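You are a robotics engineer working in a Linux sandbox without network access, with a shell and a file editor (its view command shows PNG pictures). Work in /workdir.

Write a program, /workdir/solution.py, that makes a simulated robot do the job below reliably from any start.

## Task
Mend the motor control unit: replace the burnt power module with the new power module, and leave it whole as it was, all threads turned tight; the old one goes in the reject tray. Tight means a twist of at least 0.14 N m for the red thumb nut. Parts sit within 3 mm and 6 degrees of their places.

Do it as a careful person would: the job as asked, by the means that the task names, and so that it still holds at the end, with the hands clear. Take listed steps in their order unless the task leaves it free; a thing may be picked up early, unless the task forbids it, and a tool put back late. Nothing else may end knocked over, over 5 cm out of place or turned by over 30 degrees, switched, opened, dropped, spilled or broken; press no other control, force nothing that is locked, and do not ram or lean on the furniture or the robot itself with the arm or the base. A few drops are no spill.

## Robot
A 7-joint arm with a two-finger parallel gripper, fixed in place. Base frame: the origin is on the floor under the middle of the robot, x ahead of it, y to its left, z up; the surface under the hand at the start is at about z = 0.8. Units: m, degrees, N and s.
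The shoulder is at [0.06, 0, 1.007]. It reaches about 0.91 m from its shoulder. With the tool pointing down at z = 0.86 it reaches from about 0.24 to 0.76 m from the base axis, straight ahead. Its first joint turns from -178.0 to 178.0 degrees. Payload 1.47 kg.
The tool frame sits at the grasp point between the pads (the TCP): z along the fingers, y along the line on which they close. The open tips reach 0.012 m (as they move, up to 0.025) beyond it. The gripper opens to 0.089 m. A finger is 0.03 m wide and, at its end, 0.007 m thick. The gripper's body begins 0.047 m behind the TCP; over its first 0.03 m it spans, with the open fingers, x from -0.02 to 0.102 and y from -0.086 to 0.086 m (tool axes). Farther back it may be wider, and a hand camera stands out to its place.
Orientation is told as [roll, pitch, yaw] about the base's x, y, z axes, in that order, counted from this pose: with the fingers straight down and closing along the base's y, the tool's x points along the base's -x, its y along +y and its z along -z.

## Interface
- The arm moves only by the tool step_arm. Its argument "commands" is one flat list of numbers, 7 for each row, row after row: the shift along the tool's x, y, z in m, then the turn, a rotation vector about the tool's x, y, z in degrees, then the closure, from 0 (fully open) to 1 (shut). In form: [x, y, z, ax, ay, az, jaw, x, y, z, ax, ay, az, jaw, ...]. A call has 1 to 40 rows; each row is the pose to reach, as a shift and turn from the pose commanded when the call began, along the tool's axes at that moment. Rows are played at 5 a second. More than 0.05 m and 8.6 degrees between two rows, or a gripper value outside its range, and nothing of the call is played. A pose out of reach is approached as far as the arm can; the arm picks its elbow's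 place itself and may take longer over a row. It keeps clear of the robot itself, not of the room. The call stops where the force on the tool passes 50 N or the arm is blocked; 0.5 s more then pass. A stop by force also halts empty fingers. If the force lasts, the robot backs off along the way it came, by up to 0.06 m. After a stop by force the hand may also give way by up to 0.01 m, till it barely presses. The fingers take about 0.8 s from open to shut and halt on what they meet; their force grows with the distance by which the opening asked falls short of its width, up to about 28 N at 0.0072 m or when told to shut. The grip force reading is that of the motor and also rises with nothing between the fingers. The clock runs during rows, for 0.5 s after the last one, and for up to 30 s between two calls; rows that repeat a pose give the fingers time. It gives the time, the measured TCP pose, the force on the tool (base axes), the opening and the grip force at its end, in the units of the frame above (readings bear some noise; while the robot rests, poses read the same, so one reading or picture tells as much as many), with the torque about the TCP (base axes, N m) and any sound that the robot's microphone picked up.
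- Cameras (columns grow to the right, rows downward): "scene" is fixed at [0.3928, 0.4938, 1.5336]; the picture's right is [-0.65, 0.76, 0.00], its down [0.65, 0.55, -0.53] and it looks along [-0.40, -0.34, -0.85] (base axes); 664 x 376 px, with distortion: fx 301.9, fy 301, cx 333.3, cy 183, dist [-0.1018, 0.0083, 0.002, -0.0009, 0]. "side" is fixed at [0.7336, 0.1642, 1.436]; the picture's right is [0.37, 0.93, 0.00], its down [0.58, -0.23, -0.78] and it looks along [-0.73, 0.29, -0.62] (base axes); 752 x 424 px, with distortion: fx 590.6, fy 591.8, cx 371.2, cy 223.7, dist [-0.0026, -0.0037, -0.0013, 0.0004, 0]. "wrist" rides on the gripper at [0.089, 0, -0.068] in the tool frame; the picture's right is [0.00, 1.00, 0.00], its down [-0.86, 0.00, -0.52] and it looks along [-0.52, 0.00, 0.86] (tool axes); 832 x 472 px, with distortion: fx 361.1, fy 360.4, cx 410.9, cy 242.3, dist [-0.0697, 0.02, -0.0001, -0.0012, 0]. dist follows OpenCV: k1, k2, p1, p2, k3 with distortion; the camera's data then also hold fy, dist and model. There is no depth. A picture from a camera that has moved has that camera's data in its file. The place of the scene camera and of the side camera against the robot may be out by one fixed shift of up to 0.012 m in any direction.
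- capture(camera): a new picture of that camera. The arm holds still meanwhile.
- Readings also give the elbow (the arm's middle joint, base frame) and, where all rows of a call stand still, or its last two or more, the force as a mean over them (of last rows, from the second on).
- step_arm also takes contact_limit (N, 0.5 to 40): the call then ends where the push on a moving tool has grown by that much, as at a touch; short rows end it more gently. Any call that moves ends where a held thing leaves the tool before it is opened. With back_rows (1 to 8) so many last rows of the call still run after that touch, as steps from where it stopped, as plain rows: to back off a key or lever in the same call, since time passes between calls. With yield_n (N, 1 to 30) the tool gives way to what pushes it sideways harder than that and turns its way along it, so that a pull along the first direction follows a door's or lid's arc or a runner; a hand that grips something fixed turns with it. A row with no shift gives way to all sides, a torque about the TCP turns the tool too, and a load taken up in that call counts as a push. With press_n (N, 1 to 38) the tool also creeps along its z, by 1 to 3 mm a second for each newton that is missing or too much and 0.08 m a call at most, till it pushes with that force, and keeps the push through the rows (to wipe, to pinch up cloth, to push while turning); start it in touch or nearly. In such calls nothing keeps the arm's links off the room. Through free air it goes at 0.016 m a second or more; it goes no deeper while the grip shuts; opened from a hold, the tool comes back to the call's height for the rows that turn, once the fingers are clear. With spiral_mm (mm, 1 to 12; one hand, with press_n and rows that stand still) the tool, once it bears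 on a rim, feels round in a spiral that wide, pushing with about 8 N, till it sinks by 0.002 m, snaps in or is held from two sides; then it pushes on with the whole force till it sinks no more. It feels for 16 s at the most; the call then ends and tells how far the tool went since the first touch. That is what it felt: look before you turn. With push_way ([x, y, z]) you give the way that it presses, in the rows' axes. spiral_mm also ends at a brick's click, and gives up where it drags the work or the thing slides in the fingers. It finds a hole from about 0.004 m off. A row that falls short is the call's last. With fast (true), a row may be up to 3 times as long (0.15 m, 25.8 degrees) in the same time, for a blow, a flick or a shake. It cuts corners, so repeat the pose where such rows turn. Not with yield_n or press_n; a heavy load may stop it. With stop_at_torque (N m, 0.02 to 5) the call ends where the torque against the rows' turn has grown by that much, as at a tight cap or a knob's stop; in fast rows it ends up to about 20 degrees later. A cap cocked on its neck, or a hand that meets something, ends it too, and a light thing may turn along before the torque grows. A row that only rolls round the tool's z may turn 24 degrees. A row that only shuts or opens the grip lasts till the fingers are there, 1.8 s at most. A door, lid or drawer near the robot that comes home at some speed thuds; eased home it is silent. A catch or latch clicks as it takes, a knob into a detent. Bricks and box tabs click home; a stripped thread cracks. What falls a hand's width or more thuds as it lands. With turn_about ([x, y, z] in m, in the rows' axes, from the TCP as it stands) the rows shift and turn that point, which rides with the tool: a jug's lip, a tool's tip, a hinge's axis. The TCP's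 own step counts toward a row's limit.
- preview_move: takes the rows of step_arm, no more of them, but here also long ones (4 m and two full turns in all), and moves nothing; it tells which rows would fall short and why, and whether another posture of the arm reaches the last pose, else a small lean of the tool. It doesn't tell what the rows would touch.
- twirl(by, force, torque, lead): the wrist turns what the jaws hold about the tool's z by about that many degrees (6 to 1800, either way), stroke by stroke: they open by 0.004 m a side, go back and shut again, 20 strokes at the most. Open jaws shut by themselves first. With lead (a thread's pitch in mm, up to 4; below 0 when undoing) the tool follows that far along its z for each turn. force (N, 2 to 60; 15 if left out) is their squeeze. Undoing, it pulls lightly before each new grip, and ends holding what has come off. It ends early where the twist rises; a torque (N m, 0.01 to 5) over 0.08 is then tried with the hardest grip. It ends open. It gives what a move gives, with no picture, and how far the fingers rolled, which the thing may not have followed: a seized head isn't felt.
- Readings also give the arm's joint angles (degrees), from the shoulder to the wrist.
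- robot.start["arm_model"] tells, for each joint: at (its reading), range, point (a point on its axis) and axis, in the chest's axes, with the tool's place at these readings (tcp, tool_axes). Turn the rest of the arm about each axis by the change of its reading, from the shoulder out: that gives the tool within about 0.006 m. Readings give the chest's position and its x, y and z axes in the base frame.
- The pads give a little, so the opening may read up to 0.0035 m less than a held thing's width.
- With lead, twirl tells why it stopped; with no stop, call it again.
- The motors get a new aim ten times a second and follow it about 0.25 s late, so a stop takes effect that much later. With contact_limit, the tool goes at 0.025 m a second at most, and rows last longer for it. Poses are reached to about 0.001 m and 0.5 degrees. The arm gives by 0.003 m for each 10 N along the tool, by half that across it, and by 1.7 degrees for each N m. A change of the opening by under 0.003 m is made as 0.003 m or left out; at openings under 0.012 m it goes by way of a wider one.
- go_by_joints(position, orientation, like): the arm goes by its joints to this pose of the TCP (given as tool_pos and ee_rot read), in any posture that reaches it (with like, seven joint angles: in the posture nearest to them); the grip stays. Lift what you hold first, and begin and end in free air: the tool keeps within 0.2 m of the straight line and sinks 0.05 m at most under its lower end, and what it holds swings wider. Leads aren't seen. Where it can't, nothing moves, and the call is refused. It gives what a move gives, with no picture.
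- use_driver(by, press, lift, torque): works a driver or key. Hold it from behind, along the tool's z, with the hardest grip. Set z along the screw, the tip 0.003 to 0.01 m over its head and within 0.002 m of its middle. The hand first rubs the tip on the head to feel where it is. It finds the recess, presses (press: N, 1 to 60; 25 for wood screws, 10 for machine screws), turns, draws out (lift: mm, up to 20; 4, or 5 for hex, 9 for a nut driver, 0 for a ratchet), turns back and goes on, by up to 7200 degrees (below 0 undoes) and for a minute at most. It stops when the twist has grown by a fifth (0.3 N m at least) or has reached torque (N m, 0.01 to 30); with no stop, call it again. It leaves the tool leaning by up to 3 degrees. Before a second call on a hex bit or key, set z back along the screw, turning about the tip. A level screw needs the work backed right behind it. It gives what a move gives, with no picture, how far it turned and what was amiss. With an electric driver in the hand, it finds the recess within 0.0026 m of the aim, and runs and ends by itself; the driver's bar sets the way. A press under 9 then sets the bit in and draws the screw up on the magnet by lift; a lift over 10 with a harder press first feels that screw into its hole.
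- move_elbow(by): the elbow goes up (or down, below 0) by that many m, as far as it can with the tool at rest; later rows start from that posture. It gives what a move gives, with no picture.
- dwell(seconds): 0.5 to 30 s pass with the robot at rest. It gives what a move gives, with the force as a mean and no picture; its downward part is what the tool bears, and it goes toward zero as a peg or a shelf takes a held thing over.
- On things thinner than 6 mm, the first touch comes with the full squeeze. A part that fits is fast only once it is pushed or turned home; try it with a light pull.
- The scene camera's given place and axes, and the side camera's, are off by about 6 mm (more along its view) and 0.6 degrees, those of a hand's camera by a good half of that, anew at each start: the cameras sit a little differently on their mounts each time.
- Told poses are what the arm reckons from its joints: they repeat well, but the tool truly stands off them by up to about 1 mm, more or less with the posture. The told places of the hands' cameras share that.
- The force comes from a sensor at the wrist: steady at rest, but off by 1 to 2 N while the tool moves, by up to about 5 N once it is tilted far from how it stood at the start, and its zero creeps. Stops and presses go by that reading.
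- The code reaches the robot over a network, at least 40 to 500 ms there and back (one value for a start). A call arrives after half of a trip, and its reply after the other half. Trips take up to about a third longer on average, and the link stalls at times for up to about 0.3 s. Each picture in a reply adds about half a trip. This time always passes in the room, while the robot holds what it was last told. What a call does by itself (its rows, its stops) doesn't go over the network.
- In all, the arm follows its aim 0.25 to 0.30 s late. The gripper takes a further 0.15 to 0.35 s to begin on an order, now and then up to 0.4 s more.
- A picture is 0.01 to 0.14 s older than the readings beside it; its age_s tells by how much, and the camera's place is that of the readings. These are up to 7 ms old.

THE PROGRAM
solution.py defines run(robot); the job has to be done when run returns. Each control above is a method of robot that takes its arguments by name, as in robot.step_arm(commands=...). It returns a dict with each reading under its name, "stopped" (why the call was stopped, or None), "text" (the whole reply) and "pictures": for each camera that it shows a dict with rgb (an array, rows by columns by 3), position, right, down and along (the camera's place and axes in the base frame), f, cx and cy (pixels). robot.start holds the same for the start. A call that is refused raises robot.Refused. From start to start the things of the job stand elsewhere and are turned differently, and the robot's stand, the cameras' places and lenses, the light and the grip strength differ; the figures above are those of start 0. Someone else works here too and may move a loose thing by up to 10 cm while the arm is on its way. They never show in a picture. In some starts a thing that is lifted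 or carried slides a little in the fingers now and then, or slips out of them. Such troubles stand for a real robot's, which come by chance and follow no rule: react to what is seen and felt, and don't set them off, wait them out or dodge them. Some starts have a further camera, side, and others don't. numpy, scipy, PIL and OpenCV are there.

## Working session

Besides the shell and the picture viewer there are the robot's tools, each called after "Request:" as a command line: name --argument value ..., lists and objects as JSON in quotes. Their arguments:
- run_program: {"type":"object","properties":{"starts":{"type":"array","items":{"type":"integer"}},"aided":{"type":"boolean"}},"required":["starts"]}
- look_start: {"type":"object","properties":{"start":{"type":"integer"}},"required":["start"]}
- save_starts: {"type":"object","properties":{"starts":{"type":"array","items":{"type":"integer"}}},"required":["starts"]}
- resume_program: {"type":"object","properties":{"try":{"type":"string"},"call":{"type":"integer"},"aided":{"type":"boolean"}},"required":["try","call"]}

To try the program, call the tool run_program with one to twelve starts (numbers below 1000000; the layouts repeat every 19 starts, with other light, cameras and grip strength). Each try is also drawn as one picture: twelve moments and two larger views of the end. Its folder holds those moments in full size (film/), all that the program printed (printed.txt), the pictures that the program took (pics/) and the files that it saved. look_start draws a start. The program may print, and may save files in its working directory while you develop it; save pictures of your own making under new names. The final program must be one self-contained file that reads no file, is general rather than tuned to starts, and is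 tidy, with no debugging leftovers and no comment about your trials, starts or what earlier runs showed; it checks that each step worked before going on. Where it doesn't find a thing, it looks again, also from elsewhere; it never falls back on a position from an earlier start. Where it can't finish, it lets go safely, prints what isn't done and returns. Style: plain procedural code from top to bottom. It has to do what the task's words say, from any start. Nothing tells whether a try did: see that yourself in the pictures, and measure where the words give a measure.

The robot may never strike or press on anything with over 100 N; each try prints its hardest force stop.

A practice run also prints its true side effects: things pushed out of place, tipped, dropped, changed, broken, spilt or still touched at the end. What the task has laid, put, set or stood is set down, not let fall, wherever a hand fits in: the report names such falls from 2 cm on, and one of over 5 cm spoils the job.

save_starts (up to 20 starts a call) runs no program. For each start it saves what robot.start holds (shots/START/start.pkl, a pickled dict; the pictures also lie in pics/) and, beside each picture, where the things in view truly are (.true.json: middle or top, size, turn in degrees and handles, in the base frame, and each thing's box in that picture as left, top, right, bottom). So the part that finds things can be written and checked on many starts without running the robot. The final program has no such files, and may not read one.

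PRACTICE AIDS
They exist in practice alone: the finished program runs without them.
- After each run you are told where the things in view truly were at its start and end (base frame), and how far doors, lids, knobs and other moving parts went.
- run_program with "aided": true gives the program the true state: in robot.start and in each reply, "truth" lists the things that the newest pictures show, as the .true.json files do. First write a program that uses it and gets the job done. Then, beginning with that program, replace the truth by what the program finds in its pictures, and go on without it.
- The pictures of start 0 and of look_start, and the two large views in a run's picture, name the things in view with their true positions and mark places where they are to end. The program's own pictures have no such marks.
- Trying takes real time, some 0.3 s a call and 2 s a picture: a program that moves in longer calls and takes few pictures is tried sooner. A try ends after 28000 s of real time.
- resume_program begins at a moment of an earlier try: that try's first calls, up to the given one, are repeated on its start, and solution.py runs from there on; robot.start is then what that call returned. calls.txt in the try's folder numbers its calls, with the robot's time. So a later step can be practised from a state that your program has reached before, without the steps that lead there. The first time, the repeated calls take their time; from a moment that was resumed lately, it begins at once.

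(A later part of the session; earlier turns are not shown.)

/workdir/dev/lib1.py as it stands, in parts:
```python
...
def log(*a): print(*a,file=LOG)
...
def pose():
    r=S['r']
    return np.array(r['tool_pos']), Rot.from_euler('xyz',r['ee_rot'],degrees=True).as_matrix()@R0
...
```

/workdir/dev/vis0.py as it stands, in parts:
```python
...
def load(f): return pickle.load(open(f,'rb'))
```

```bash
cd /workdir && cat > lg.sh <<'EOF'
grep -v "^   truth" $1/log.txt | sed -E 's/mean force[^]]*\]//; s/the force on the tool changed.*/CONTACT/; s/the torque grew.*/TORQUE/; s/; the commanded pose.*//; s/, / /g; s/stopped in row/st/' | cut -c1-${2:-170}
EOF
bash lg.sh runs/015_start1 | awk '/not engaged/{f=1} {a[NR]=$0} END{for(i=1;i<=NR;i++) if(a[i]~/not engaged/){for(j=i-9;j<=i+32;j++)print a[j]}}'; bash lg.sh runs/015_start1 260| grep -E "short|50 N"
```

```text
[188] move 339.6 p [290.7 404.8 910.9] r [0.1 -0.2 -119.4] F [0.2 -0.2 -0.4] Tz 0.0 w 0.0216 27.5 j37 21.7 1.0
HELD red thumb nut [ 0.4  0.1 20.9] dyaw -105.4 tilt 0 w 0.0216
[190] move 341.4 p [282.4 506.3 910.4] r [0.1 -0.1 -119.4] F [-0.4 0.3 0.1] Tz 0.01 w 0.0216 28.3 j37 23.5 12.0
[191] turn 343.3 p [283.0 506.0 911.4] r [0.2 0.2 6.3] F [0.3 -0.4 0.1] Tz 0.01 w 0.0216 28.0 j37 43.2 -107.6
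HELD red thumb nut [ 0.9  0.  21.4] dyaw -105.3 tilt 0 w 0.0216
[193] move 344.7 p [283.7 506.6 893.1] r [0.0 0.1 6.3] F [-0.6 0.1 0.3] Tz 0.01 w 0.0216 27.7 j37 42.4 -106.8
[195] move 346.7 p [280.7 505.5 886.1] r [-0.2 0.8 6.4] F [-1.6 0.1 -0.2] Tz 0.01 w 0.0219 27.9 j37 42.4 -106.8 stops so far: 1 the hardest at 50 N st 6: the force on the
[197] start 350.8 p [284.3 503.9 884.0] r [0.0 0.3 126.1] F [0.4 -4.3 5.2] Tz 0.03 w 0.0219 28.2 j37 5.4 121.8 stops so far: 1 the hardest at 50 N
[198] pull 352.7 p [284.3 504.0 884.0] r [0.0 0.4 126.1] F [0.7 -3.5 0.9] Tz 0.02 w 0.0219 28.1 j37 5.4 121.8  stops so far: 1 the hardest at 50 N
EVENT not engaged
[200] move 353.9 p [284.3 504.0 884.0] r [0.0 0.4 126.1] F [-0.5 -5.9 5.7] Tz 0.02 w 0.0219 28.1 j37 5.4 121.8 stops so far: 1 the hardest at 50 N
[201] back 357.9 p [282.3 505.4 881.0] r [0.2 -0.2 6.5] F [-0.5 0.3 -0.2] Tz 0.0 w 0.0296 0.0 j37 43.5 -105.6 stops so far: 1 the hardest at 50 N
[202] on0 361.4 p [283.3 505.4 880.4] r [0.1 0.0 136.0] F [2.2 1.2 0.2] Tz 0.01 w 0.0216 27.7 j37 7.7 112.4 stops so far: 1 the hardest at 50 N
[203] back 364.9 p [282.1 505.7 880.1] r [0.1 -0.1 6.5] F [0.1 -0.1 0.1] Tz 0.0 w 0.0304 0.0 j37 42.6 -105.9 stops so far: 1 the hardest at 50 N
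[204] on1 368.2 p [283.4 505.4 879.4] r [0.1 0.1 135.8] F [2.3 0.8 0.4] Tz 0.03 w 0.0219 28.2 j37 7.0 112.5 stops so far: 1 the hardest at 50 N
[205] back 371.5 p [282.7 505.6 879.8] r [-0.1 0.1 6.3] F [-0.2 -0.2 0.5] Tz 0.0 w 0.0296 0.1 j37 43.7 -105.4 stops so far: 1 the hardest at 50 N
[206] on2 375.4 p [283.4 505.1 879.1] r [0.2 0.1 136.2] F [2.3 0.8 0.3] Tz 0.02 w 0.0216 28.0 j37 7.8 112.4 stops so far: 1 the hardest at 50 N
[207] back 378.7 p [281.6 505.0 879.3] r [0.1 -0.2 6.5] F [-0.2 -0.3 0.2] Tz 0.0 w 0.0304 0.1 j37 42.2 -106.1 stops so far: 1 the hardest at 50 N
[208] on3 382.2 p [283.3 505.1 878.8] r [0.1 -0.1 135.8] F [2.8 1.2 0.3] Tz 0.03 w 0.0216 27.8 j37 6.7 112.1 stops so far: 1 the hardest at 50 N
[209] back 385.8 p [282.5 504.8 878.5] r [-0.1 0.1 6.4] F [-0.6 -0.6 0.1] Tz 0.0 w 0.0304 0.1 j37 43.5 -105.5 stops so far: 1 the hardest at 50 N
[210] on4 389.3 p [283.5 504.8 877.7] r [-0.4 0.0 136.0] F [2.6 0.3 0.4] Tz 0.02 w 0.0216 27.3 j37 7.4 112.5 stops so far: 1 the hardest at 50 N
[211] back 392.7 p [282.6 505.5 877.7] r [0.1 -0.1 6.1] F [-0.1 -0.3 0.1] Tz 0.0 w 0.0304 0.1 j37 42.0 -105.7 stops so far: 1 the hardest at 50 N
[212] on5 396.0 p [283.1 505.3 877.6] r [0.0 0.1 135.9] F [1.0 -1.4 0.1] Tz -0.02 w 0.0219 27.8 j37 6.5 112.3 stops so far: 1 the hardest at 50 N
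[213] back 399.5 p [282.5 505.5 877.3] r [0.1 -0.2 6.5] F [-0.2 0.0 0.2] Tz 0.01 w 0.0304 0.0 j37 41.7 -106.1 stops so far: 1 the hardest at 50 N
[214] on6 402.1 p [282.5 506.0 877.4] r [0.0 -0.1 -54.2] F [-0.2 -0.7 0.3] Tz 0.02 w 0.0216 28.2 j37 31.5 -49.4 stops so far: 1 the hardest at 50 N st 5: TORQUE
[215] tight 403.2 p [282.5 506.0 877.4] r [0.0 -0.1 -57.3] F [-0.6 0.2 0.3] Tz 0.02 w 0.0216 28.6 j37 31.0 -46.5 stops so far: 1 the hardest at 50 N
[216] tight 404.3 p [282.6 506.0 877.4] r [0.0 0.0 -60.3] F [0.0 -0.2 0.0] Tz 0.02 w 0.0216 28.0 j37 30.6 -43.7 stops so far: 1 the hardest at 50 N
[217] tight 405.4 p [282.6 506.0 877.4] r [0.0 0.0 -63.1] F [0.2 -0.4 0.2] Tz 0.01 w 0.0216 27.8 j37 30.1 -41.1 stops so far: 1 the hardest at 50 N
[218] tight 406.6 p [282.6 506.0 877.4] r [0.0 0.0 -66.5] F [-0.5 0.0 0.0] Tz 0.02 w 0.0216 27.8 j37 29.6 -37.9 stops so far: 1 the hardest at 50 N
[219] tight 407.7 p [282.6 506.0 877.4] r [0.0 0.0 -69.3] F [-0.6 -0.2 -0.1] Tz 0.02 w 0.0216 28.2 j37 29.1 -35.2 stops so far: 1 the hardest at 50 N
[220] tight 408.8 p [282.7 506.0 877.4] r [0.0 0.0 -72.2] F [0.1 -0.3 0.1] Tz 0.02 w 0.0216 27.3 j37 28.7 -32.4 stops so far: 1 the hardest at 50 N
[221] tight 409.9 p [282.7 506.0 877.3] r [0.0 0.0 -75.5] F [-0.1 -0.2 0.0] Tz 0.03 w 0.0216 27.6 j37 28.2 -29.4 stops so far: 1 the hardest at 50 N
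[222] tight 411.0 p [282.7 506.0 877.3] r [0.0 0.0 -78.2] F [-0.3 -0.4 0.3] Tz 0.03 w 0.0216 28.1 j37 27.7 -26.8 stops so far: 1 the hardest at 50 N
[223] tight 412.1 p [282.8 506.0 877.3] r [0.0 0.0 -81.1] F [-0.8 -0.4 -0.1] Tz 0.03 w 0.0216 27.4 j37 27.3 -24.1 stops so far: 1 the hardest at 50 N
[224] grip 413.4 p [282.8 506.0 877.3] r [0.0 0.0 -81.1] F [-0.6 -0.3 -0.1] Tz 0.0 w 0.0304 0.1 j37 27.3 -24.1  stops so far: 1 the hardest at 50 N
[225] move 414.4 p [281.9 505.4 909.5] r [0.0 0.0 -81.2] F [-0.3 -0.4 -0.7] Tz -0.01 w 0.0304 0.1 j37 28.2 -25.0 stops so far: 1 the hardest at 50 N
[227] move 416.2 p [220.1 464.0 909.4] r [0.1 0.2 -109.2] F [-0.3 -0.4 0.1] Tz -0.01 w 0.0343 0.1 j37 27.9 3.8 stops so far: 1 the hardest at 50 N
[228] move 417.3 p [220.2 465.0 899.8] r [0.0 0.2 -109.0] F [-0.3 0.0 0.2] Tz 0.0 w 0.0343 0.0 j37 27.8 4.0 stops so far: 1 the hardest at 50 N
[230] move 418.5 p [220.2 465.0 900.0] r [0.0 0.2 -109.0] F [-0.4 -0.2 0.4] Tz 0.0 w 0.0343 0.1 j37 27.8 4.0  stops so far: 1 the hardest at 50 N
[231] move 419.7 p [219.7 465.0 861.2] r [0.0 0.1 -109.0] F [-0.2 -0.8 0.3] Tz -0.01 w 0.0343 0.0 j37 27.2 5.9 stops so far: 1 the hardest at 50 N
[233] move 422.3 p [219.4 465.0 826.5] r [0.0 0.2 -109.0] F [-0.1 -0.3 0.2] Tz 0.0 w 0.0343 0.1 j37 26.1 8.0 stops so far: 1 the hardest at 50 N
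[234] grip 423.6 p [219.4 465.0 826.7] r [0.0 0.2 -109.0] F [-0.1 -0.2 0.3] Tz 0.0 w 0.0216 27.6 j37 26.1 8.0  stops so far: 1 the hardest at 50 N
[13] move 26.0 p [452.6 526.3 1049.2] r [-0.1 0.0 -89.9] F [-0.6 -0.4 0.5] Tz 0.0 w 0.0887 0.0 j37 7.2 -35.5 out of reach approached as far as the arm can: row 8 (row 8: the arm is stretched; short by 0.032 m and 0.0 d
[195] move 346.7 p [280.7 505.5 886.1] r [-0.2 0.8 6.4] F [-1.6 0.1 -0.2] Tz 0.01 w 0.0219 27.9 j37 42.4 -106.8 stops so far: 1 the hardest at 50 N st 6: the force on the tool passed its limit at 50 N (the readings are from after the stop); the c
[197] start 350.8 p [284.3 503.9 884.0] r [0.0 0.3 126.1] F [0.4 -4.3 5.2] Tz 0.03 w 0.0219 28.2 j37 5.4 121.8 stops so far: 1 the hardest at 50 N
[198] pull 352.7 p [284.3 504.0 884.0] r [0.0 0.4 126.1] F [0.7 -3.5 0.9] Tz 0.02 w 0.0219 28.1 j37 5.4 121.8  stops so far: 1 the hardest at 50 N
[200] move 353.9 p [284.3 504.0 884.0] r [0.0 0.4 126.1] F [-0.5 -5.9 5.7] Tz 0.02 w 0.0219 28.1 j37 5.4 121.8 stops so far: 1 the hardest at 50 N
[201] back 357.9 p [282.3 505.4 881.0] r [0.2 -0.2 6.5] F [-0.5 0.3 -0.2] Tz 0.0 w 0.0296 0.0 j37 43.5 -105.6 stops so far: 1 the hardest at 50 N
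[202] on0 361.4 p [283.3 505.4 880.4] r [0.1 0.0 136.0] F [2.2 1.2 0.2] Tz 0.01 w 0.0216 27.7 j37 7.7 112.4 stops so far: 1 the hardest at 50 N
[203] back 364.9 p [282.1 505.7 880.1] r [0.1 -0.1 6.5] F [0.1 -0.1 0.1] Tz 0.0 w 0.0304 0.0 j37 42.6 -105.9 stops so far: 1 the hardest at 50 N
[204] on1 368.2 p [283.4 505.4 879.4] r [0.1 0.1 135.8] F [2.3 0.8 0.4] Tz 0.03 w 0.0219 28.2 j37 7.0 112.5 stops so far: 1 the hardest at 50 N
[205] back 371.5 p [282.7 505.6 879.8] r [-0.1 0.1 6.3] F [-0.2 -0.2 0.5] Tz 0.0 w 0.0296 0.1 j37 43.7 -105.4 stops so far: 1 the hardest at 50 N
[206] on2 375.4 p [283.4 505.1 879.1] r [0.2 0.1 136.2] F [2.3 0.8 0.3] Tz 0.02 w 0.0216 28.0 j37 7.8 112.4 stops so far: 1 the hardest at 50 N
[207] back 378.7 p [281.6 505.0 879.3] r [0.1 -0.2 6.5] F [-0.2 -0.3 0.2] Tz 0.0 w 0.0304 0.1 j37 42.2 -106.1 stops so far: 1 the hardest at 50 N
[208] on3 382.2 p [283.3 505.1 878.8] r [0.1 -0.1 135.8] F [2.8 1.2 0.3] Tz 0.03 w 0.0216 27.8 j37 6.7 112.1 stops so far: 1 the hardest at 50 N
[209] back 385.8 p [282.5 504.8 878.5] r [-0.1 0.1 6.4] F [-0.6 -0.6 0.1] Tz 0.0 w 0.0304 0.1 j37 43.5 -105.5 stops so far: 1 the hardest at 50 N
[210] on4 389.3 p [283.5 504.8 877.7] r [-0.4 0.0 136.0] F [2.6 0.3 0.4] Tz 0.02 w 0.0216 27.3 j37 7.4 112.5 stops so far: 1 the hardest at 50 N
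[211] back 392.7 p [282.6 505.5 877.7] r [0.1 -0.1 6.1] F [-0.1 -0.3 0.1] Tz 0.0 w 0.0304 0.1 j37 42.0 -105.7 stops so far: 1 the hardest at 50 N
[212] on5 396.0 p [283.1 505.3 877.6] r [0.0 0.1 135.9] F [1.0 -1.4 0.1] Tz -0.02 w 0.0219 27.8 j37 6.5 112.3 stops so far: 1 the hardest at 50 N
[213] back 399.5 p [282.5 505.5 877.3] r [0.1 -0.2 6.5] F [-0.2 0.0 0.2] Tz 0.01 w 0.0304 0.0 j37 41.7 -106.1 stops so far: 1 the hardest at 50 N
[214] on6 402.1 p [282.5 506.0 877.4] r [0.0 -0.1 -54.2] F [-0.2 -0.7 0.3] Tz 0.02 w 0.0216 28.2 j37 31.5 -49.4 stops so far: 1 the hardest at 50 N st 5: TORQUE
[215] tight 403.2 p [282.5 506.0 877.4] r [0.0 -0.1 -57.3] F [-0.6 0.2 0.3] Tz 0.02 w 0.0216 28.6 j37 31.0 -46.5 stops so far: 1 the hardest at 50 N
[216] tight 404.3 p [282.6 506.0 877.4] r [0.0 0.0 -60.3] F [0.0 -0.2 0.0] Tz 0.02 w 0.0216 28.0 j37 30.6 -43.7 stops so far: 1 the hardest at 50 N
[217] tight 405.4 p [282.6 506.0 877.4] r [0.0 0.0 -63.1] F [0.2 -0.4 0.2] Tz 0.01 w 0.0216 27.8 j37 30.1 -41.1 stops so far: 1 the hardest at 50 N
[218] tight 406.6 p [282.6 506.0 877.4] r [0.0 0.0 -66.5] F [-0.5 0.0 0.0] Tz 0.02 w 0.0216 27.8 j37 29.6 -37.9 stops so far: 1 the hardest at 50 N
[219] tight 407.7 p [282.6 506.0 877.4] r [0.0 0.0 -69.3] F [-0.6 -0.2 -0.1] Tz 0.02 w 0.0216 28.2 j37 29.1 -35.2 stops so far: 1 the hardest at 50 N
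[220] tight 408.8 p [282.7 506.0 877.4] r [0.0 0.0 -72.2] F [0.1 -0.3 0.1] Tz 0.02 w 0.0216 27.3 j37 28.7 -32.4 stops so far: 1 the hardest at 50 N
[221] tight 409.9 p [282.7 506.0 877.3] r [0.0 0.0 -75.5] F [-0.1 -0.2 0.0] Tz 0.03 w 0.0216 27.6 j37 28.2 -29.4 stops so far: 1 the hardest at 50 N
[222] tight 411.0 p [282.7 506.0 877.3] r [0.0 0.0 -78.2] F [-0.3 -0.4 0.3] Tz 0.03 w 0.0216 28.1 j37 27.7 -26.8 stops so far: 1 the hardest at 50 N
[223] tight 412.1 p [282.8 506.0 877.3] r [0.0 0.0 -81.1] F [-0.8 -0.4 -0.1] Tz 0.03 w 0.0216 27.4 j37 27.3 -24.1 stops so far: 1 the hardest at 50 N
[224] grip 413.4 p [282.8 506.0 877.3] r [0.0 0.0 -81.1] F [-0.6 -0.3 -0.1] Tz 0.0 w 0.0304 0.1 j37 27.3 -24.1  stops so far: 1 the hardest at 50 N
[225] move 414.4 p [281.9 505.4 909.5] r [0.0 0.0 -81.2] F [-0.3 -0.4 -0.7] Tz -0.01 w 0.0304 0.1 j37 28.2 -25.0 stops so far: 1 the hardest at 50 N
[227] move 416.2 p [220.1 464.0 909.4] r [0.1 0.2 -109.2] F [-0.3 -0.4 0.1] Tz -0.01 w 0.0343 0.1 j37 27.9 3.8 stops so far: 1 the hardest at 50 N
[228] move 417.3 p [220.2 465.0 899.8] r [0.0 0.2 -109.0] F [-0.3 0.0 0.2] Tz 0.0 w 0.0343 0.0 j37 27.8 4.0 stops so far: 1 the hardest at 50 N
[230] move 418.5 p [220.2 465.0 900.0] r [0.0 0.2 -109.0] F [-0.4 -0.2 0.4] Tz 0.0 w 0.0343 0.1 j37 27.8 4.0  stops so far: 1 the hardest at 50 N
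[231] move 419.7 p [219.7 465.0 861.2] r [0.0 0.1 -109.0] F [-0.2 -0.8 0.3] Tz -0.01 w 0.0343 0.0 j37 27.2 5.9 stops so far: 1 the hardest at 50 N
[233] move 422.3 p [219.4 465.0 826.5] r [0.0 0.2 -109.0] F [-0.1 -0.3 0.2] Tz 0.0 w 0.0343 0.1 j37 26.1 8.0 stops so far: 1 the hardest at 50 N
[234] grip 423.6 p [219.4 465.0 826.7] r [0.0 0.2 -109.0] F [-0.1 -0.2 0.3] Tz 0.0 w 0.0216 27.6 j37 26.1 8.0  stops so far: 1 the hardest at 50 N
[235] move 425.1 p [219.5 464.7 909.9] r [0.0 0.2 -109.0] F [-0.6 0.0 -0.3] Tz -0.01 w 0.0216 27.5 j37 28.4 3.7 stops so far: 1 the hardest at 50 N
[237] move 427.9 p [384.8 542.7 909.7] r [0.0 0.2 -109.0] F [-0.1 -0.4 0.1] Tz 0.0 w 0.0216 27.6 j37 21.9 -4.2 stops so far: 1 the hardest at 50 N
[238] turn 429.6 p [386.1 542.5 910.3] r [0.3 0.1 -1.3] F [-0.8 -0.2 0.1] Tz -0.01 w 0.0216 27.7 j37 40.3 -105.3 stops so far: 1 the hardest at 50 N
[240] move 431.0 p [385.9 542.0 892.0] r [0.0 -0.2 -1.4] F [-0.1 -0.3 -0.1] Tz 0.0 w 0.0216 27.3 j37 39.6 -104.6 stops so far: 1 the hardest at 50 N
[241] trim 432.1 p [387.2 543.8 892.2] r [0.0 -0.2 -1.4] F [-0.2 -0.1 0.0] Tz 0.0 w 0.0216 28.0 j37 39.5 -104.7 stops so far: 1 the hardest at 50 N
[242] trim 433.2 p [386.4 542.7 892.2] r [0.0 -0.2 -1.4] F [-0.3 -0.1 -0.1] Tz 0.0 w 0.0216 27.7 j37 39.6 -104.7 stops so far: 1 the hardest at 50 N
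[244] move 435.4 p [386.5 543.3 884.6] r [-0.1 -0.2 -1.4] F [0.0 0.0 0.5] Tz -0.01 w 0.0216 28.0 j37 39.3 -104.5 stops so far: 1 the hardest at 50 N st 6: CONTACT
[246] start 439.5 p [386.1 543.6 883.9] r [-0.1 -0.5 118.8] F [-1.7 0.5 3.0] Tz 0.01 w 0.0216 27.9 j37 -3.1 118.7 stops so far: 1 the hardest at 50 N
[247] pull 441.4 p [386.0 543.8 884.0] r [0.0 0.0 118.7] F [-1.4 0.6 0.0] Tz 0.0 w 0.0216 27.6 j37 -3.3 119.1  stops so far: 1 the hardest at 50 N st 6: CONTACT
[249] move 442.6 p [386.0 543.8 884.0] r [0.0 0.0 118.7] F [-1.0 -0.2 -0.2] Tz 0.0 w 0.0216 28.2 j37 -3.3 119.1 stops so far: 1 the hardest at 50 N
[250] back 446.2 p [386.4 543.9 883.4] r [0.0 -0.1 -0.5] F [-0.4 -0.1 0.1] Tz -0.01 w 0.0296 0.0 j37 39.1 -105.4 stops so far: 1 the hardest at 50 N
[251] on0 449.9 p [386.2 543.3 883.1] r [-0.1 -0.2 129.0] F [-0.7 0.0 -0.3] Tz -0.01 w 0.0219 27.9 j37 -1.7 109.3 stops so far: 1 the hardest at 50 N
[252] back 453.3 p [385.8 544.2 883.1] r [0.2 -0.1 -0.9] F [-0.6 0.0 0.0] Tz 0.0 w 0.0296 0.0 j37 38.9 -105.1 stops so far: 1 the hardest at 50 N
[253] on1 456.7 p [386.3 543.3 882.6] r [0.1 0.0 129.1] F [0.8 -2.2 0.1] Tz -0.01 w 0.0216 28.0 j37 -1.9 109.2 stops so far: 1 the hardest at 50 N
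[254] back 460.1 p [386.2 543.3 882.7] r [0.2 0.0 -0.7] F [-0.7 -0.1 0.0] Tz -0.01 w 0.0296 0.0 j37 38.9 -105.4 stops so far: 1 the hardest at 50 N
[255] on2 463.7 p [386.2 543.3 882.1] r [0.3 0.1 129.0] F [-0.3 -0.9 0.1] Tz 0.02 w 0.0216 27.8 j37 -2.0 109.3 stops so far: 1 the hardest at 50 N
[256] back 467.2 p [386.0 543.9 882.6] r [-0.1 0.0 -0.7] F [-0.3 0.2 0.1] Tz -0.01 w 0.0296 0.1 j37 38.7 -105.4 stops so far: 1 the hardest at 50 N
[257] on3 470.8 p [386.3 543.0 881.8] r [0.0 0.0 129.1] F [0.6 -2.6 0.0] Tz 0.01 w 0.0219 27.7 j37 -2.1 109.1 stops so far: 1 the hardest at 50 N
[258] back 474.2 p [385.3 543.7 881.7] r [0.0 0.0 -1.0] F [-0.5 -0.1 0.0] Tz -0.01 w 0.0299 0.0 j37 38.6 -105.1 stops so far: 1 the hardest at 50 N
[259] on4 478.2 p [386.7 543.1 881.2] r [0.1 0.1 128.9] F [0.7 -2.3 -0.1] Tz 0.02 w 0.0219 27.5 j37 -2.2 109.3 stops so far: 1 the hardest at 50 N
[260] back 481.5 p [385.8 544.0 879.7] r [-0.1 0.2 -0.8] F [-0.9 -0.2 -0.2] Tz 0.01 w 0.0299 0.1 j37 38.6 -105.3 stops so far: 1 the hardest at 50 N
[261] on5 485.2 p [386.1 543.5 880.2] r [0.2 -0.2 129.2] F [-0.6 0.4 -0.2] Tz -0.02 w 0.0219 28.7 j37 -2.1 108.8 stops so far: 1 the hardest at 50 N
[262] back 488.6 p [385.4 544.0 879.9] r [-0.2 0.0 -0.8] F [-0.9 -0.2 -0.5] Tz 0.01 w 0.0299 0.1 j37 38.5 -105.2 stops so far: 1 the hardest at 50 N
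[263] on6 491.9 p [386.2 543.1 879.3] r [0.0 0.1 128.9] F [-1.1 -3.5 0.9] Tz 0.01 w 0.0216 27.9 j37 -2.4 109.2 stops so far: 1 the hardest at 50 N
[264] back 495.2 p [385.7 543.5 879.6] r [0.0 -0.2 -0.8] F [-0.8 -0.4 -0.2] Tz 0.0 w 0.0296 0.0 j37 38.5 -105.1 stops so far: 1 the hardest at 50 N
[265] on7 498.9 p [386.0 543.3 879.1] r [0.1 0.0 129.2] F [-0.2 -1.7 0.1] Tz 0.03 w 0.0216 27.9 j37 -2.3 109.0 stops so far: 1 the hardest at 50 N
[266] back 502.3 p [386.1 543.1 879.1] r [0.2 0.0 -0.7] F [-0.6 -0.8 0.0] Tz 0.01 w 0.0296 0.0 j37 38.7 -105.4 stops so far: 1 the hardest at 50 N
[267] on8 504.6 p [386.3 543.6 879.0] r [0.0 0.1 -88.7] F [-0.9 -0.9 0.1] Tz -0.12 w 0.0216 27.9 j37 22.9 -23.6 stops so far: 1 the hardest at 50 N st 7: TORQUE
[268] tight 505.7 p [386.3 543.6 879.0] r [0.0 0.1 -91.3] F [-0.3 -0.3 0.3] Tz 0.14 w 0.0216 27.3 j37 22.4 -21.1 stops so far: 1 the hardest at 50 N
[269] tight 506.9 p [386.4 543.7 878.9] r [0.0 0.1 -94.1] F [-0.3 -0.2 0.0] Tz 0.15 w 0.0216 28.3 j37 21.9 -18.6 stops so far: 1 the hardest at 50 N
[270] tight 508.0 p [386.4 543.8 878.9] r [0.0 0.1 -97.2] F [-0.3 0.0 0.0] Tz 0.3 w 0.0216 27.9 j37 21.4 -15.6 stops so far: 1 the hardest at 50 N
[271] tight 509.1 p [386.4 543.8 878.9] r [0.0 0.1 -99.9] F [-0.1 0.2 0.2] Tz 0.21 w 0.0216 27.8 j37 20.9 -13.1 stops so far: 1 the hardest at 50 N
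[272] tight 510.2 p [386.4 543.7 878.9] r [0.0 0.1 -103.1] F [-0.7 -0.6 0.0] Tz 0.32 w 0.0216 27.5 j37 20.3 -10.1 stops so far: 1 the hardest at 50 N
[273] tight 511.3 p [386.5 543.8 878.9] r [0.0 0.1 -106.0] F [-0.2 -0.1 0.0] Tz 0.24 w 0.0219 27.4 j37 19.8 -7.5 stops so far: 1 the hardest at 50 N
[274] tight 512.4 p [386.5 543.9 878.9] r [0.0 0.1 -109.0] F [-0.3 -0.4 -0.2] Tz 0.18 w 0.0219 27.8 j37 19.3 -4.7 stops so far: 1 the hardest at 50 N
[275] tight 513.6 p [386.6 543.8 878.9] r [0.0 0.1 -112.0] F [-0.1 -0.2 -0.1] Tz 0.11 w 0.0219 28.2 j37 18.7 -1.8 stops so far: 1 the hardest at 50 N
[276] tight 514.7 p [386.6 543.8 878.8] r [0.0 0.1 -115.2] F [-0.3 0.3 -0.3] Tz 0.07 w 0.0219 27.4 j37 18.2 1.1 stops so far: 1 the hardest at 50 N
[277] grip 516.0 p [386.6 543.8 878.9] r [0.0 0.1 -115.7] F [-0.7 0.0 -0.4] Tz 0.0 w 0.0299 0.1 j37 18.1 1.6  stops so far: 1 the hardest at 50 N
[278] move 516.9 p [386.2 542.7 908.9] r [-0.1 0.1 -115.7] F [-0.8 -0.1 -0.7] Tz 0.01 w 0.0299 0.0 j37 18.5 1.2 stops so far: 1 the hardest at 50 N
[280] move 518.5 p [386.1 543.2 999.0] r [-0.1 0.0 -115.7] F [-0.1 -0.5 -0.6] Tz 0.0 w 0.0299 0.1 j37 19.0 0.2 stops so far: 1 the hardest at 50 N
```

```bash
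cd /workdir && bash lg.sh runs/015_start3 | tail -42 | cut -c1-150; bash lg.sh runs/015_start4 300| grep -E "short"; bash lg.sh runs/015_start6 300| grep -E "short"; bash lg.sh runs/015_start4 | grep -A8 wrists
```

```text
[225] move 479.0 p [269.9 294.5 899.9] r [0.1 -0.1 -125.5] F [0.3 -0.3 0.0] Tz 0.0 w 0.0335 0.0 j37 25.5 -7.4
[227] move 481.0 p [270.0 294.5 900.0] r [0.1 -0.1 -125.5] F [0.2 -0.2 0.0] Tz 0.0 w 0.0335 0.0 j37 25.5 -7.4 
[228] move 482.4 p [269.5 295.0 861.5] r [0.1 -0.1 -125.5] F [0.4 -0.5 -0.4] Tz 0.0 w 0.0335 0.1 j37 26.9 -5.9
[230] move 485.7 p [269.8 295.1 826.6] r [0.1 -0.1 -125.5] F [0.3 -0.1 -0.2] Tz 0.01 w 0.0335 0.0 j37 28.0 -3.8
[231] grip 487.3 p [269.8 295.1 826.7] r [0.1 -0.1 -125.5] F [0.3 -0.2 0.0] Tz 0.01 w 0.0217 27.5 j37 28.0 -3.8 
[232] move 488.9 p [269.9 295.1 909.9] r [0.1 -0.1 -125.5] F [-0.1 -0.2 -0.4] Tz -0.01 w 0.0217 27.3 j37 25.3 -7.6
HELD red thumb nut [ 0.   0.1 20.9] dyaw 53.4 tilt 0 w 0.0217
[234] move 491.8 p [436.7 377.5 909.5] r [0.1 -0.1 -125.5] F [0.2 -0.4 -0.4] Tz -0.01 w 0.0217 28.3 j37 23.0 -4.2
[235] turn 493.9 p [436.3 378.2 910.2] r [0.1 -0.1 -14.8] F [-0.1 -0.2 -0.4] Tz 0.0 w 0.0217 28.0 j37 37.5 -110.8
HELD red thumb nut [-0.7 -0.  20.2] dyaw 52.9 tilt 0 w 0.0217
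[237] move 496.0 p [435.4 377.9 890.7] r [0.1 -0.2 -15.0] F [0.6 -0.5 -0.2] Tz 0.0 w 0.0217 27.5 j37 36.9 -109.8
[239] move 498.7 p [435.2 378.0 884.6] r [0.1 -0.1 -15.1] F [0.4 -0.3 0.2] Tz -0.01 w 0.0217 27.5 j37 36.6 -109.4 st 5: CONTACT
[241] start 503.4 p [436.1 377.7 884.0] r [0.0 0.1 105.2] F [-1.6 -2.9 4.9] Tz 0.01 w 0.0217 28.0 j37 3.9 121.0
[242] pull 505.7 p [436.1 377.7 884.0] r [0.0 0.1 105.2] F [0.5 -0.5 -0.2] Tz 0.01 w 0.0217 28.0 j37 3.9 121.0 
EVENT not engaged
[244] move 507.6 p [436.1 377.7 884.0] r [0.0 0.1 105.2] F [-1.0 -1.7 3.2] Tz 0.01 w 0.0217 27.7 j37 3.9 121.0
[245] back 511.4 p [436.0 377.6 881.5] r [-0.1 0.0 -15.0] F [0.0 -0.4 0.0] Tz 0.0 w 0.0295 0.0 j37 36.8 -109.3
[246] on0 515.2 p [436.0 377.6 880.6] r [-0.1 -0.1 114.8] F [0.0 0.2 -0.4] Tz 0.01 w 0.0217 28.0 j37 5.1 111.6
[247] back 518.8 p [436.2 377.6 880.8] r [0.0 0.0 -14.8] F [0.4 -0.3 -0.5] Tz 0.03 w 0.0304 0.1 j37 36.8 -109.6
[248] on1 523.1 p [436.1 378.0 879.9] r [-0.1 -0.1 115.2] F [0.2 0.1 -0.5] Tz 0.02 w 0.0217 27.6 j37 5.0 111.2
[249] back 526.7 p [435.5 378.4 880.4] r [0.2 0.0 -14.8] F [0.2 -0.4 -0.3] Tz 0.0 w 0.0304 0.1 j37 36.9 -109.4
[250] on2 530.3 p [436.0 377.2 878.9] r [0.0 0.0 114.8] F [1.8 -2.8 -0.1] Tz 0.01 w 0.0217 27.7 j37 4.9 111.5
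[251] back 533.7 p [435.3 378.7 879.2] r [-0.2 0.1 -14.6] F [0.2 -0.4 -0.7] Tz 0.0 w 0.0304 0.0 j37 37.0 -109.3
[252] on3 537.7 p [435.9 377.4 878.9] r [-0.1 -0.1 114.9] F [3.4 -0.4 -0.5] Tz 0.02 w 0.022 28.1 j37 4.9 111.4
[253] back 541.3 p [435.3 378.2 879.0] r [0.1 0.1 -14.5] F [0.4 -0.5 -0.2] Tz -0.01 w 0.0304 0.0 j37 37.0 -109.7
[254] on4 545.5 p [436.0 377.7 878.2] r [0.0 0.0 115.2] F [0.2 -0.2 -0.5] Tz 0.01 w 0.022 27.8 j37 4.9 111.2
[255] back 549.1 p [435.6 377.9 877.7] r [-0.2 0.2 -14.8] F [0.0 -0.5 -0.4] Tz 0.0 w 0.0304 0.1 j37 36.9 -109.3
[256] on5 553.4 p [436.0 377.5 877.3] r [0.0 -0.1 114.9] F [2.8 -0.6 -0.2] Tz 0.02 w 0.0217 28.5 j37 4.6 111.3
[257] back 557.0 p [435.6 378.0 877.3] r [0.0 0.1 -14.8] F [0.2 -0.8 -0.8] Tz -0.01 w 0.0304 0.0 j37 36.8 -109.3
[258] on6 560.5 p [436.3 378.2 877.1] r [-0.1 0.0 -143.5] F [1.4 -0.7 -0.4] Tz 0.01 w 0.0217 27.7 j37 17.8 13.4 st 8: TORQUE
[259] tight 561.9 p [436.3 378.2 877.1] r [-0.1 0.0 -146.2] F [0.9 -1.0 -0.1] Tz 0.01 w 0.0217 27.7 j37 17.5 16.0
[260] tight 563.3 p [436.3 378.2 877.1] r [0.0 0.0 -149.5] F [0.2 -0.3 -0.7] Tz 0.03 w 0.0217 28.0 j37 17.0 19.2
[261] tight 564.8 p [436.3 378.2 877.1] r [0.0 0.0 -152.1] F [0.3 -0.1 -0.5] Tz 0.03 w 0.0217 27.3 j37 16.7 21.8
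[262] tight 566.2 p [436.3 378.1 877.1] r [0.0 0.0 -155.2] F [0.3 -0.7 -0.2] Tz 0.04 w 0.0217 28.1 j37 16.2 24.7
[263] tight 567.6 p [436.4 378.1 877.1] r [0.0 0.0 -158.2] F [0.7 -0.9 -0.5] Tz 0.05 w 0.0217 27.8 j37 15.8 27.5
[264] tight 569.0 p [436.4 378.1 877.0] r [0.0 0.0 -161.3] F [0.6 -0.6 -0.6] Tz 0.05 w 0.0217 28.0 j37 15.4 30.5
[265] tight 570.4 p [436.4 378.1 877.0] r [0.0 0.0 -164.2] F [0.2 -0.3 -0.6] Tz 0.06 w 0.0217 27.6 j37 15.0 33.4
[266] tight 571.8 p [436.4 378.0 877.0] r [0.0 -0.1 -167.2] F [0.3 -0.2 -0.6] Tz 0.06 w 0.0217 27.6 j37 14.6 36.2
[267] tight 573.2 p [436.4 378.0 877.0] r [0.0 0.0 -170.4] F [0.8 -1.0 -0.5] Tz 0.07 w 0.0217 27.3 j37 14.2 39.2
[268] grip 574.9 p [436.4 378.0 877.0] r [0.0 0.0 -170.4] F [0.5 -0.8 -0.6] Tz 0.0 w 0.0304 0.1 j37 14.2 39.3 
[269] move 576.1 p [436.1 378.1 909.3] r [0.0 0.0 -170.4] F [0.5 -0.7 -0.8] Tz 0.0 w 0.0304 0.0 j37 14.6 38.7
[271] move 578.4 p [436.2 377.9 999.2] r [0.0 -0.1 -170.4] F [0.2 -0.9 -0.7] Tz 0.0 w 0.0304 0.1 j37 15.1 37.7
[127] move 237.6 p [390.2 626.9 898.8] r [-0.2 -0.1 -83.2] F [-0.1 -0.1 0.0] Tz 0.0 w 0.022 27.6 j37 28.8 -29.3 out of reach approached as far as the arm can: row 7 (row 7: the arm is stretched; short by 0.027 m and 0.0 d
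[123] move 242.6 p [437.2 600.0 900.9] r [0.3 -0.2 -82.0] F [-0.3 0.1 -0.8] Tz -0.01 w 0.022 28.0 j37 17.5 -36.4 out of reach approached as far as the arm can: row 6 (row 6: the arm is stretched; short by 0.015 m and 0.0 d
wrists 27.369028257369735 152.44395478041656
[141] move 251.0 p [519.0 432.8 901.8] r [0.2 0.2 -164.0] F [-0.1 0.1 0.5] Tz 0.0 w 0.036 0.1 j37 -11.9 23.3
[142] move 252.0 p [518.7 432.9 872.6] r [0.2 0.1 -163.8] F [0.0 -0.1 0.2] Tz 0.0 w 0.036 0.1 j37 -11.5 23.0
[144] move 254.3 p [518.5 432.7 837.6] r [0.2 0.1 -163.8] F [-0.1 -0.2 0.2] Tz 0.0 w 0.036 0.0 j37 -10.9 22.7
[145] grip 255.4 p [518.5 432.8 837.7] r [0.2 0.1 -163.8] F [0.0 0.0 0.4] Tz 0.01 w 0.0288 27.8 j37 -10.9 22.7 
[146] move 256.8 p [518.6 432.6 900.6] r [0.2 0.1 -163.9] F [0.0 -0.1 -0.5] Tz 0.0 w 0.0288 28.3 j37 -11.0 23.5
HELD power module [ 1.4 -0.1 25.6] dyaw -89.1 tilt 0 w 0.0288
[148] move 260.1 p [228.7 470.5 900.9] r [0.0 -0.1 96.4] F [0.0 -0.3 0.0] Tz 0.0 w 0.0288 28.0 j37 -18.5 150.9
HELD power module [ 0.6 -0.2 25.9] dyaw -88.1 tilt 0 w 0.0288
```

```bash
cd /workdir && grep -l crack runs/015*/log.txt; python - <<'EOF'
import json,glob,numpy as np
for s in range(19):
    T={}
    for f in glob.glob(f'shots/{s}/pics/*.true.json'):
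        for t in json.load(open(f))['things']:
            if 'centre' in t: T[t['name']]=t
    o=[]
    for n in ['motor control unit','power module','reject tray']:
        if n in T: c=T[n]['centre']; o.append(f"{np.hypot(c[0]-.06,c[1]):.2f}/{np.degrees(np.arctan2(c[1],c[0]-.06)):.0f}")
        else: o.append('-')
    print(s,*o,end=' | ')
EOF
cat > show.py <<'EOF'
import sys,glob; sys.path.insert(0,'/workdir/dev')
from vis0 import *
def get(spec,run=None):
    if '/' in spec: run,spec=spec.split('/')
    fs=sorted(glob.glob(f'/workdir/runs/{run}/{spec}.pkl'))
    return load(fs[-1]),run
def sheet(ims,cols=2,w=832,name='v/a.jpg'):
    ims=[cv2.resize(i,(w,int(w*ims[0].shape[0]/ims[0].shape[1])),interpolation=cv2.INTER_AREA) for i in ims]
    while len(ims)%cols: ims.append(ims[0]*0)
    cv2.imwrite(name,np.vstack([np.hstack(ims[i:i+cols]) for i in range(0,len(ims),cols)]),[cv2.IMWRITE_JPEG_QUALITY,90])
if __name__=='__main__':
    cols=int(sys.argv[1]); run=None; ims=[]
    for a in sys.argv[2:]:
        d,run=get(a,run); ims.append(d['pic']['rgb'][:,:,::-1].copy())
    sheet(ims,cols,1664//cols)
EOF
python show.py 3 $(for s in 0 1 3 4 5 6 7 8; do echo 015_start$s/survey0; done) 015_start3/survey2 015_start4/survey1 015_start7/survey2 015_start8/survey1
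```

```text
0 0.45/76 0.44/56 0.63/73 | 1 0.59/62 0.55/48 0.69/48 | 2 0.43/58 0.59/49 0.58/63 | 3 0.48/46 0.61/36 0.64/52 | 4 0.50/69 0.63/43 - | 5 0.49/51 0.55/36 0.67/40 | 6 0.52/58 0.57/42 - | 7 0.42/53 0.56/26 0.63/56 | 8 0.47/60 0.53/39 0.68/59 | 9 0.45/70 0.57/43 0.64/67 | 10 0.38/60 0.43/41 - | 11 0.58/71 0.47/60 - | 12 0.53/45 0.61/36 0.65/59 | 13 0.54/61 0.50/77 0.66/73 | 14 0.41/51 0.53/42 0.60/62 | 15 0.37/66 0.45/45 0.53/66 | 16 0.50/55 0.54/35 - | 17 0.56/57 0.71/35 - | 18 0.48/65 0.56/41 - | 
```

View /workdir/v/a.jpg

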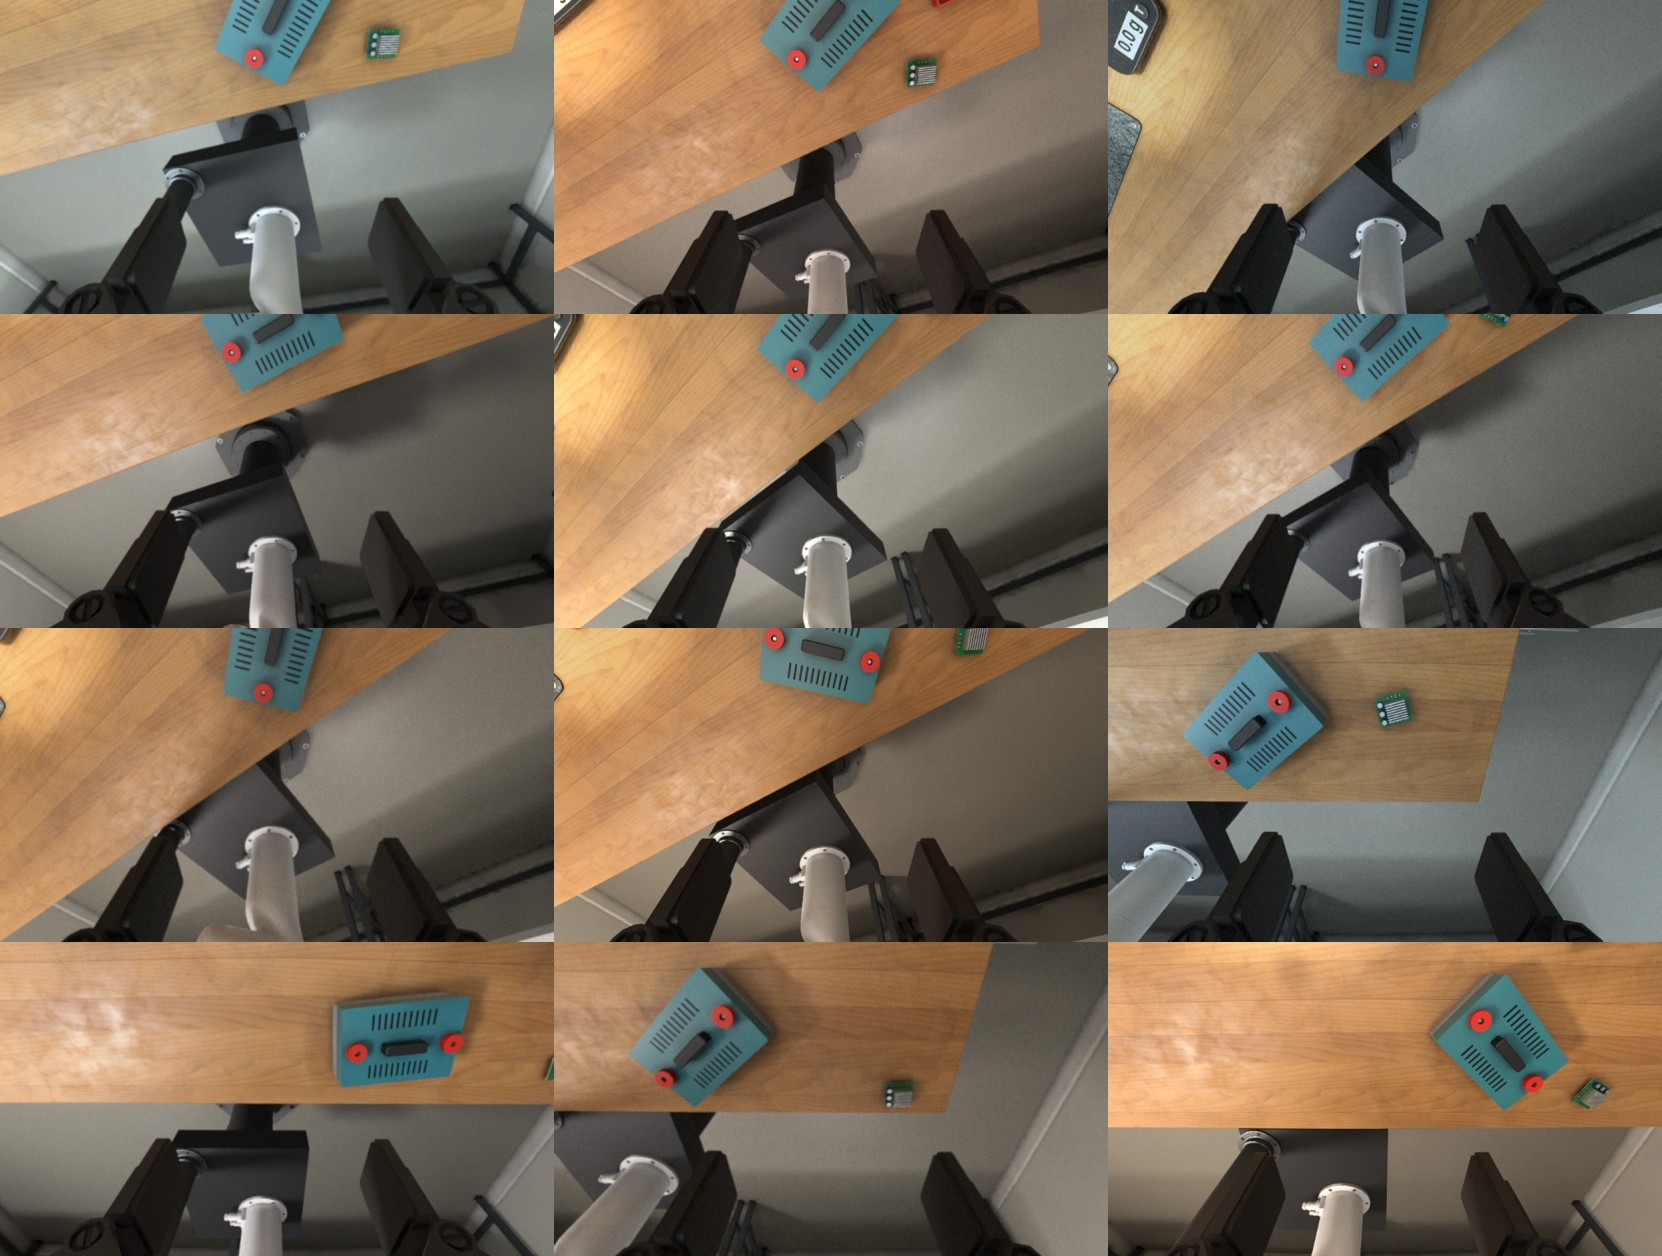

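```bash
cd /workdir && python - <<'EOF'
import pickle,numpy as np
d=pickle.load(open('shots/0/start.pkl','rb'))
m=d['arm_model']
print(type(m), m.keys() if isinstance(m,dict) else '')
for k,v in m.items():
    if isinstance(v,list) and isinstance(v[0],dict):
        for j in v: print(j)
    else: print(k,v)
for s in range(1,19,3):
    d=pickle.load(open(f'shots/{s}/start.pkl','rb')); print(d['chest position'],d['arm_model']['joints'][1]['point'],end='; ')
EOF
python show.py 3 015_start5/new_held* 015_start5/new2_held* 015_start5/new_over 015_start1/s0_over 015_start1/s0_touch 015_start3/s1_over 015_start3/sock0 015_start6/sock0 015_start4/tray 015_start3/seated 015_start0/open0 015_start6/new_look*
```

```text
<class 'dict'> dict_keys(['at', 'range', 'point', 'axis', 'slides', 'tcp', 'tool_axes'])
at [97.0, 1.57, 0.22, 102.43, -0.03, 76.04, -82.77]
range [[-175.0, 175.0], [-116.0, 118.0], [-175.0, 175.0], [-3.0, 181.0], [-175.0, 175.0], [-95.0, 178.0], [-175.0, 175.0]]
point [[0.06, 0.0, 0.0], [0.06, 0.0, 0.0], [0.059, 0.008, 0.2929], [0.0524, 0.06, 0.2914], [0.0083, 0.4083, 0.2838], [0.0083, 0.4083, 0.2838], [-0.0012, 0.4837, 0.1868]]
axis [[0.0, 0.0, 1.0], [-0.9925, -0.122, 0.0], [-0.0033, 0.0272, 0.9996], [-0.9921, -0.1257, 0.0001], [-0.122, 0.9626, -0.2419], [-0.9921, -0.1258, -0.0004], [0.0004, -0.0006, -1.0]]
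slides [False, False, False, False, False, False, False]
tcp [-0.0011, 0.4836, 0.037]
tool_axes [[-1.0, 0.0001, -0.0004], [0.0001, 1.0, -0.0006], [0.0004, -0.0006, -1.0]]Traceback (most recent call last):
  File "<stdin>", line 10, in <module>
KeyError: 'joints'
```

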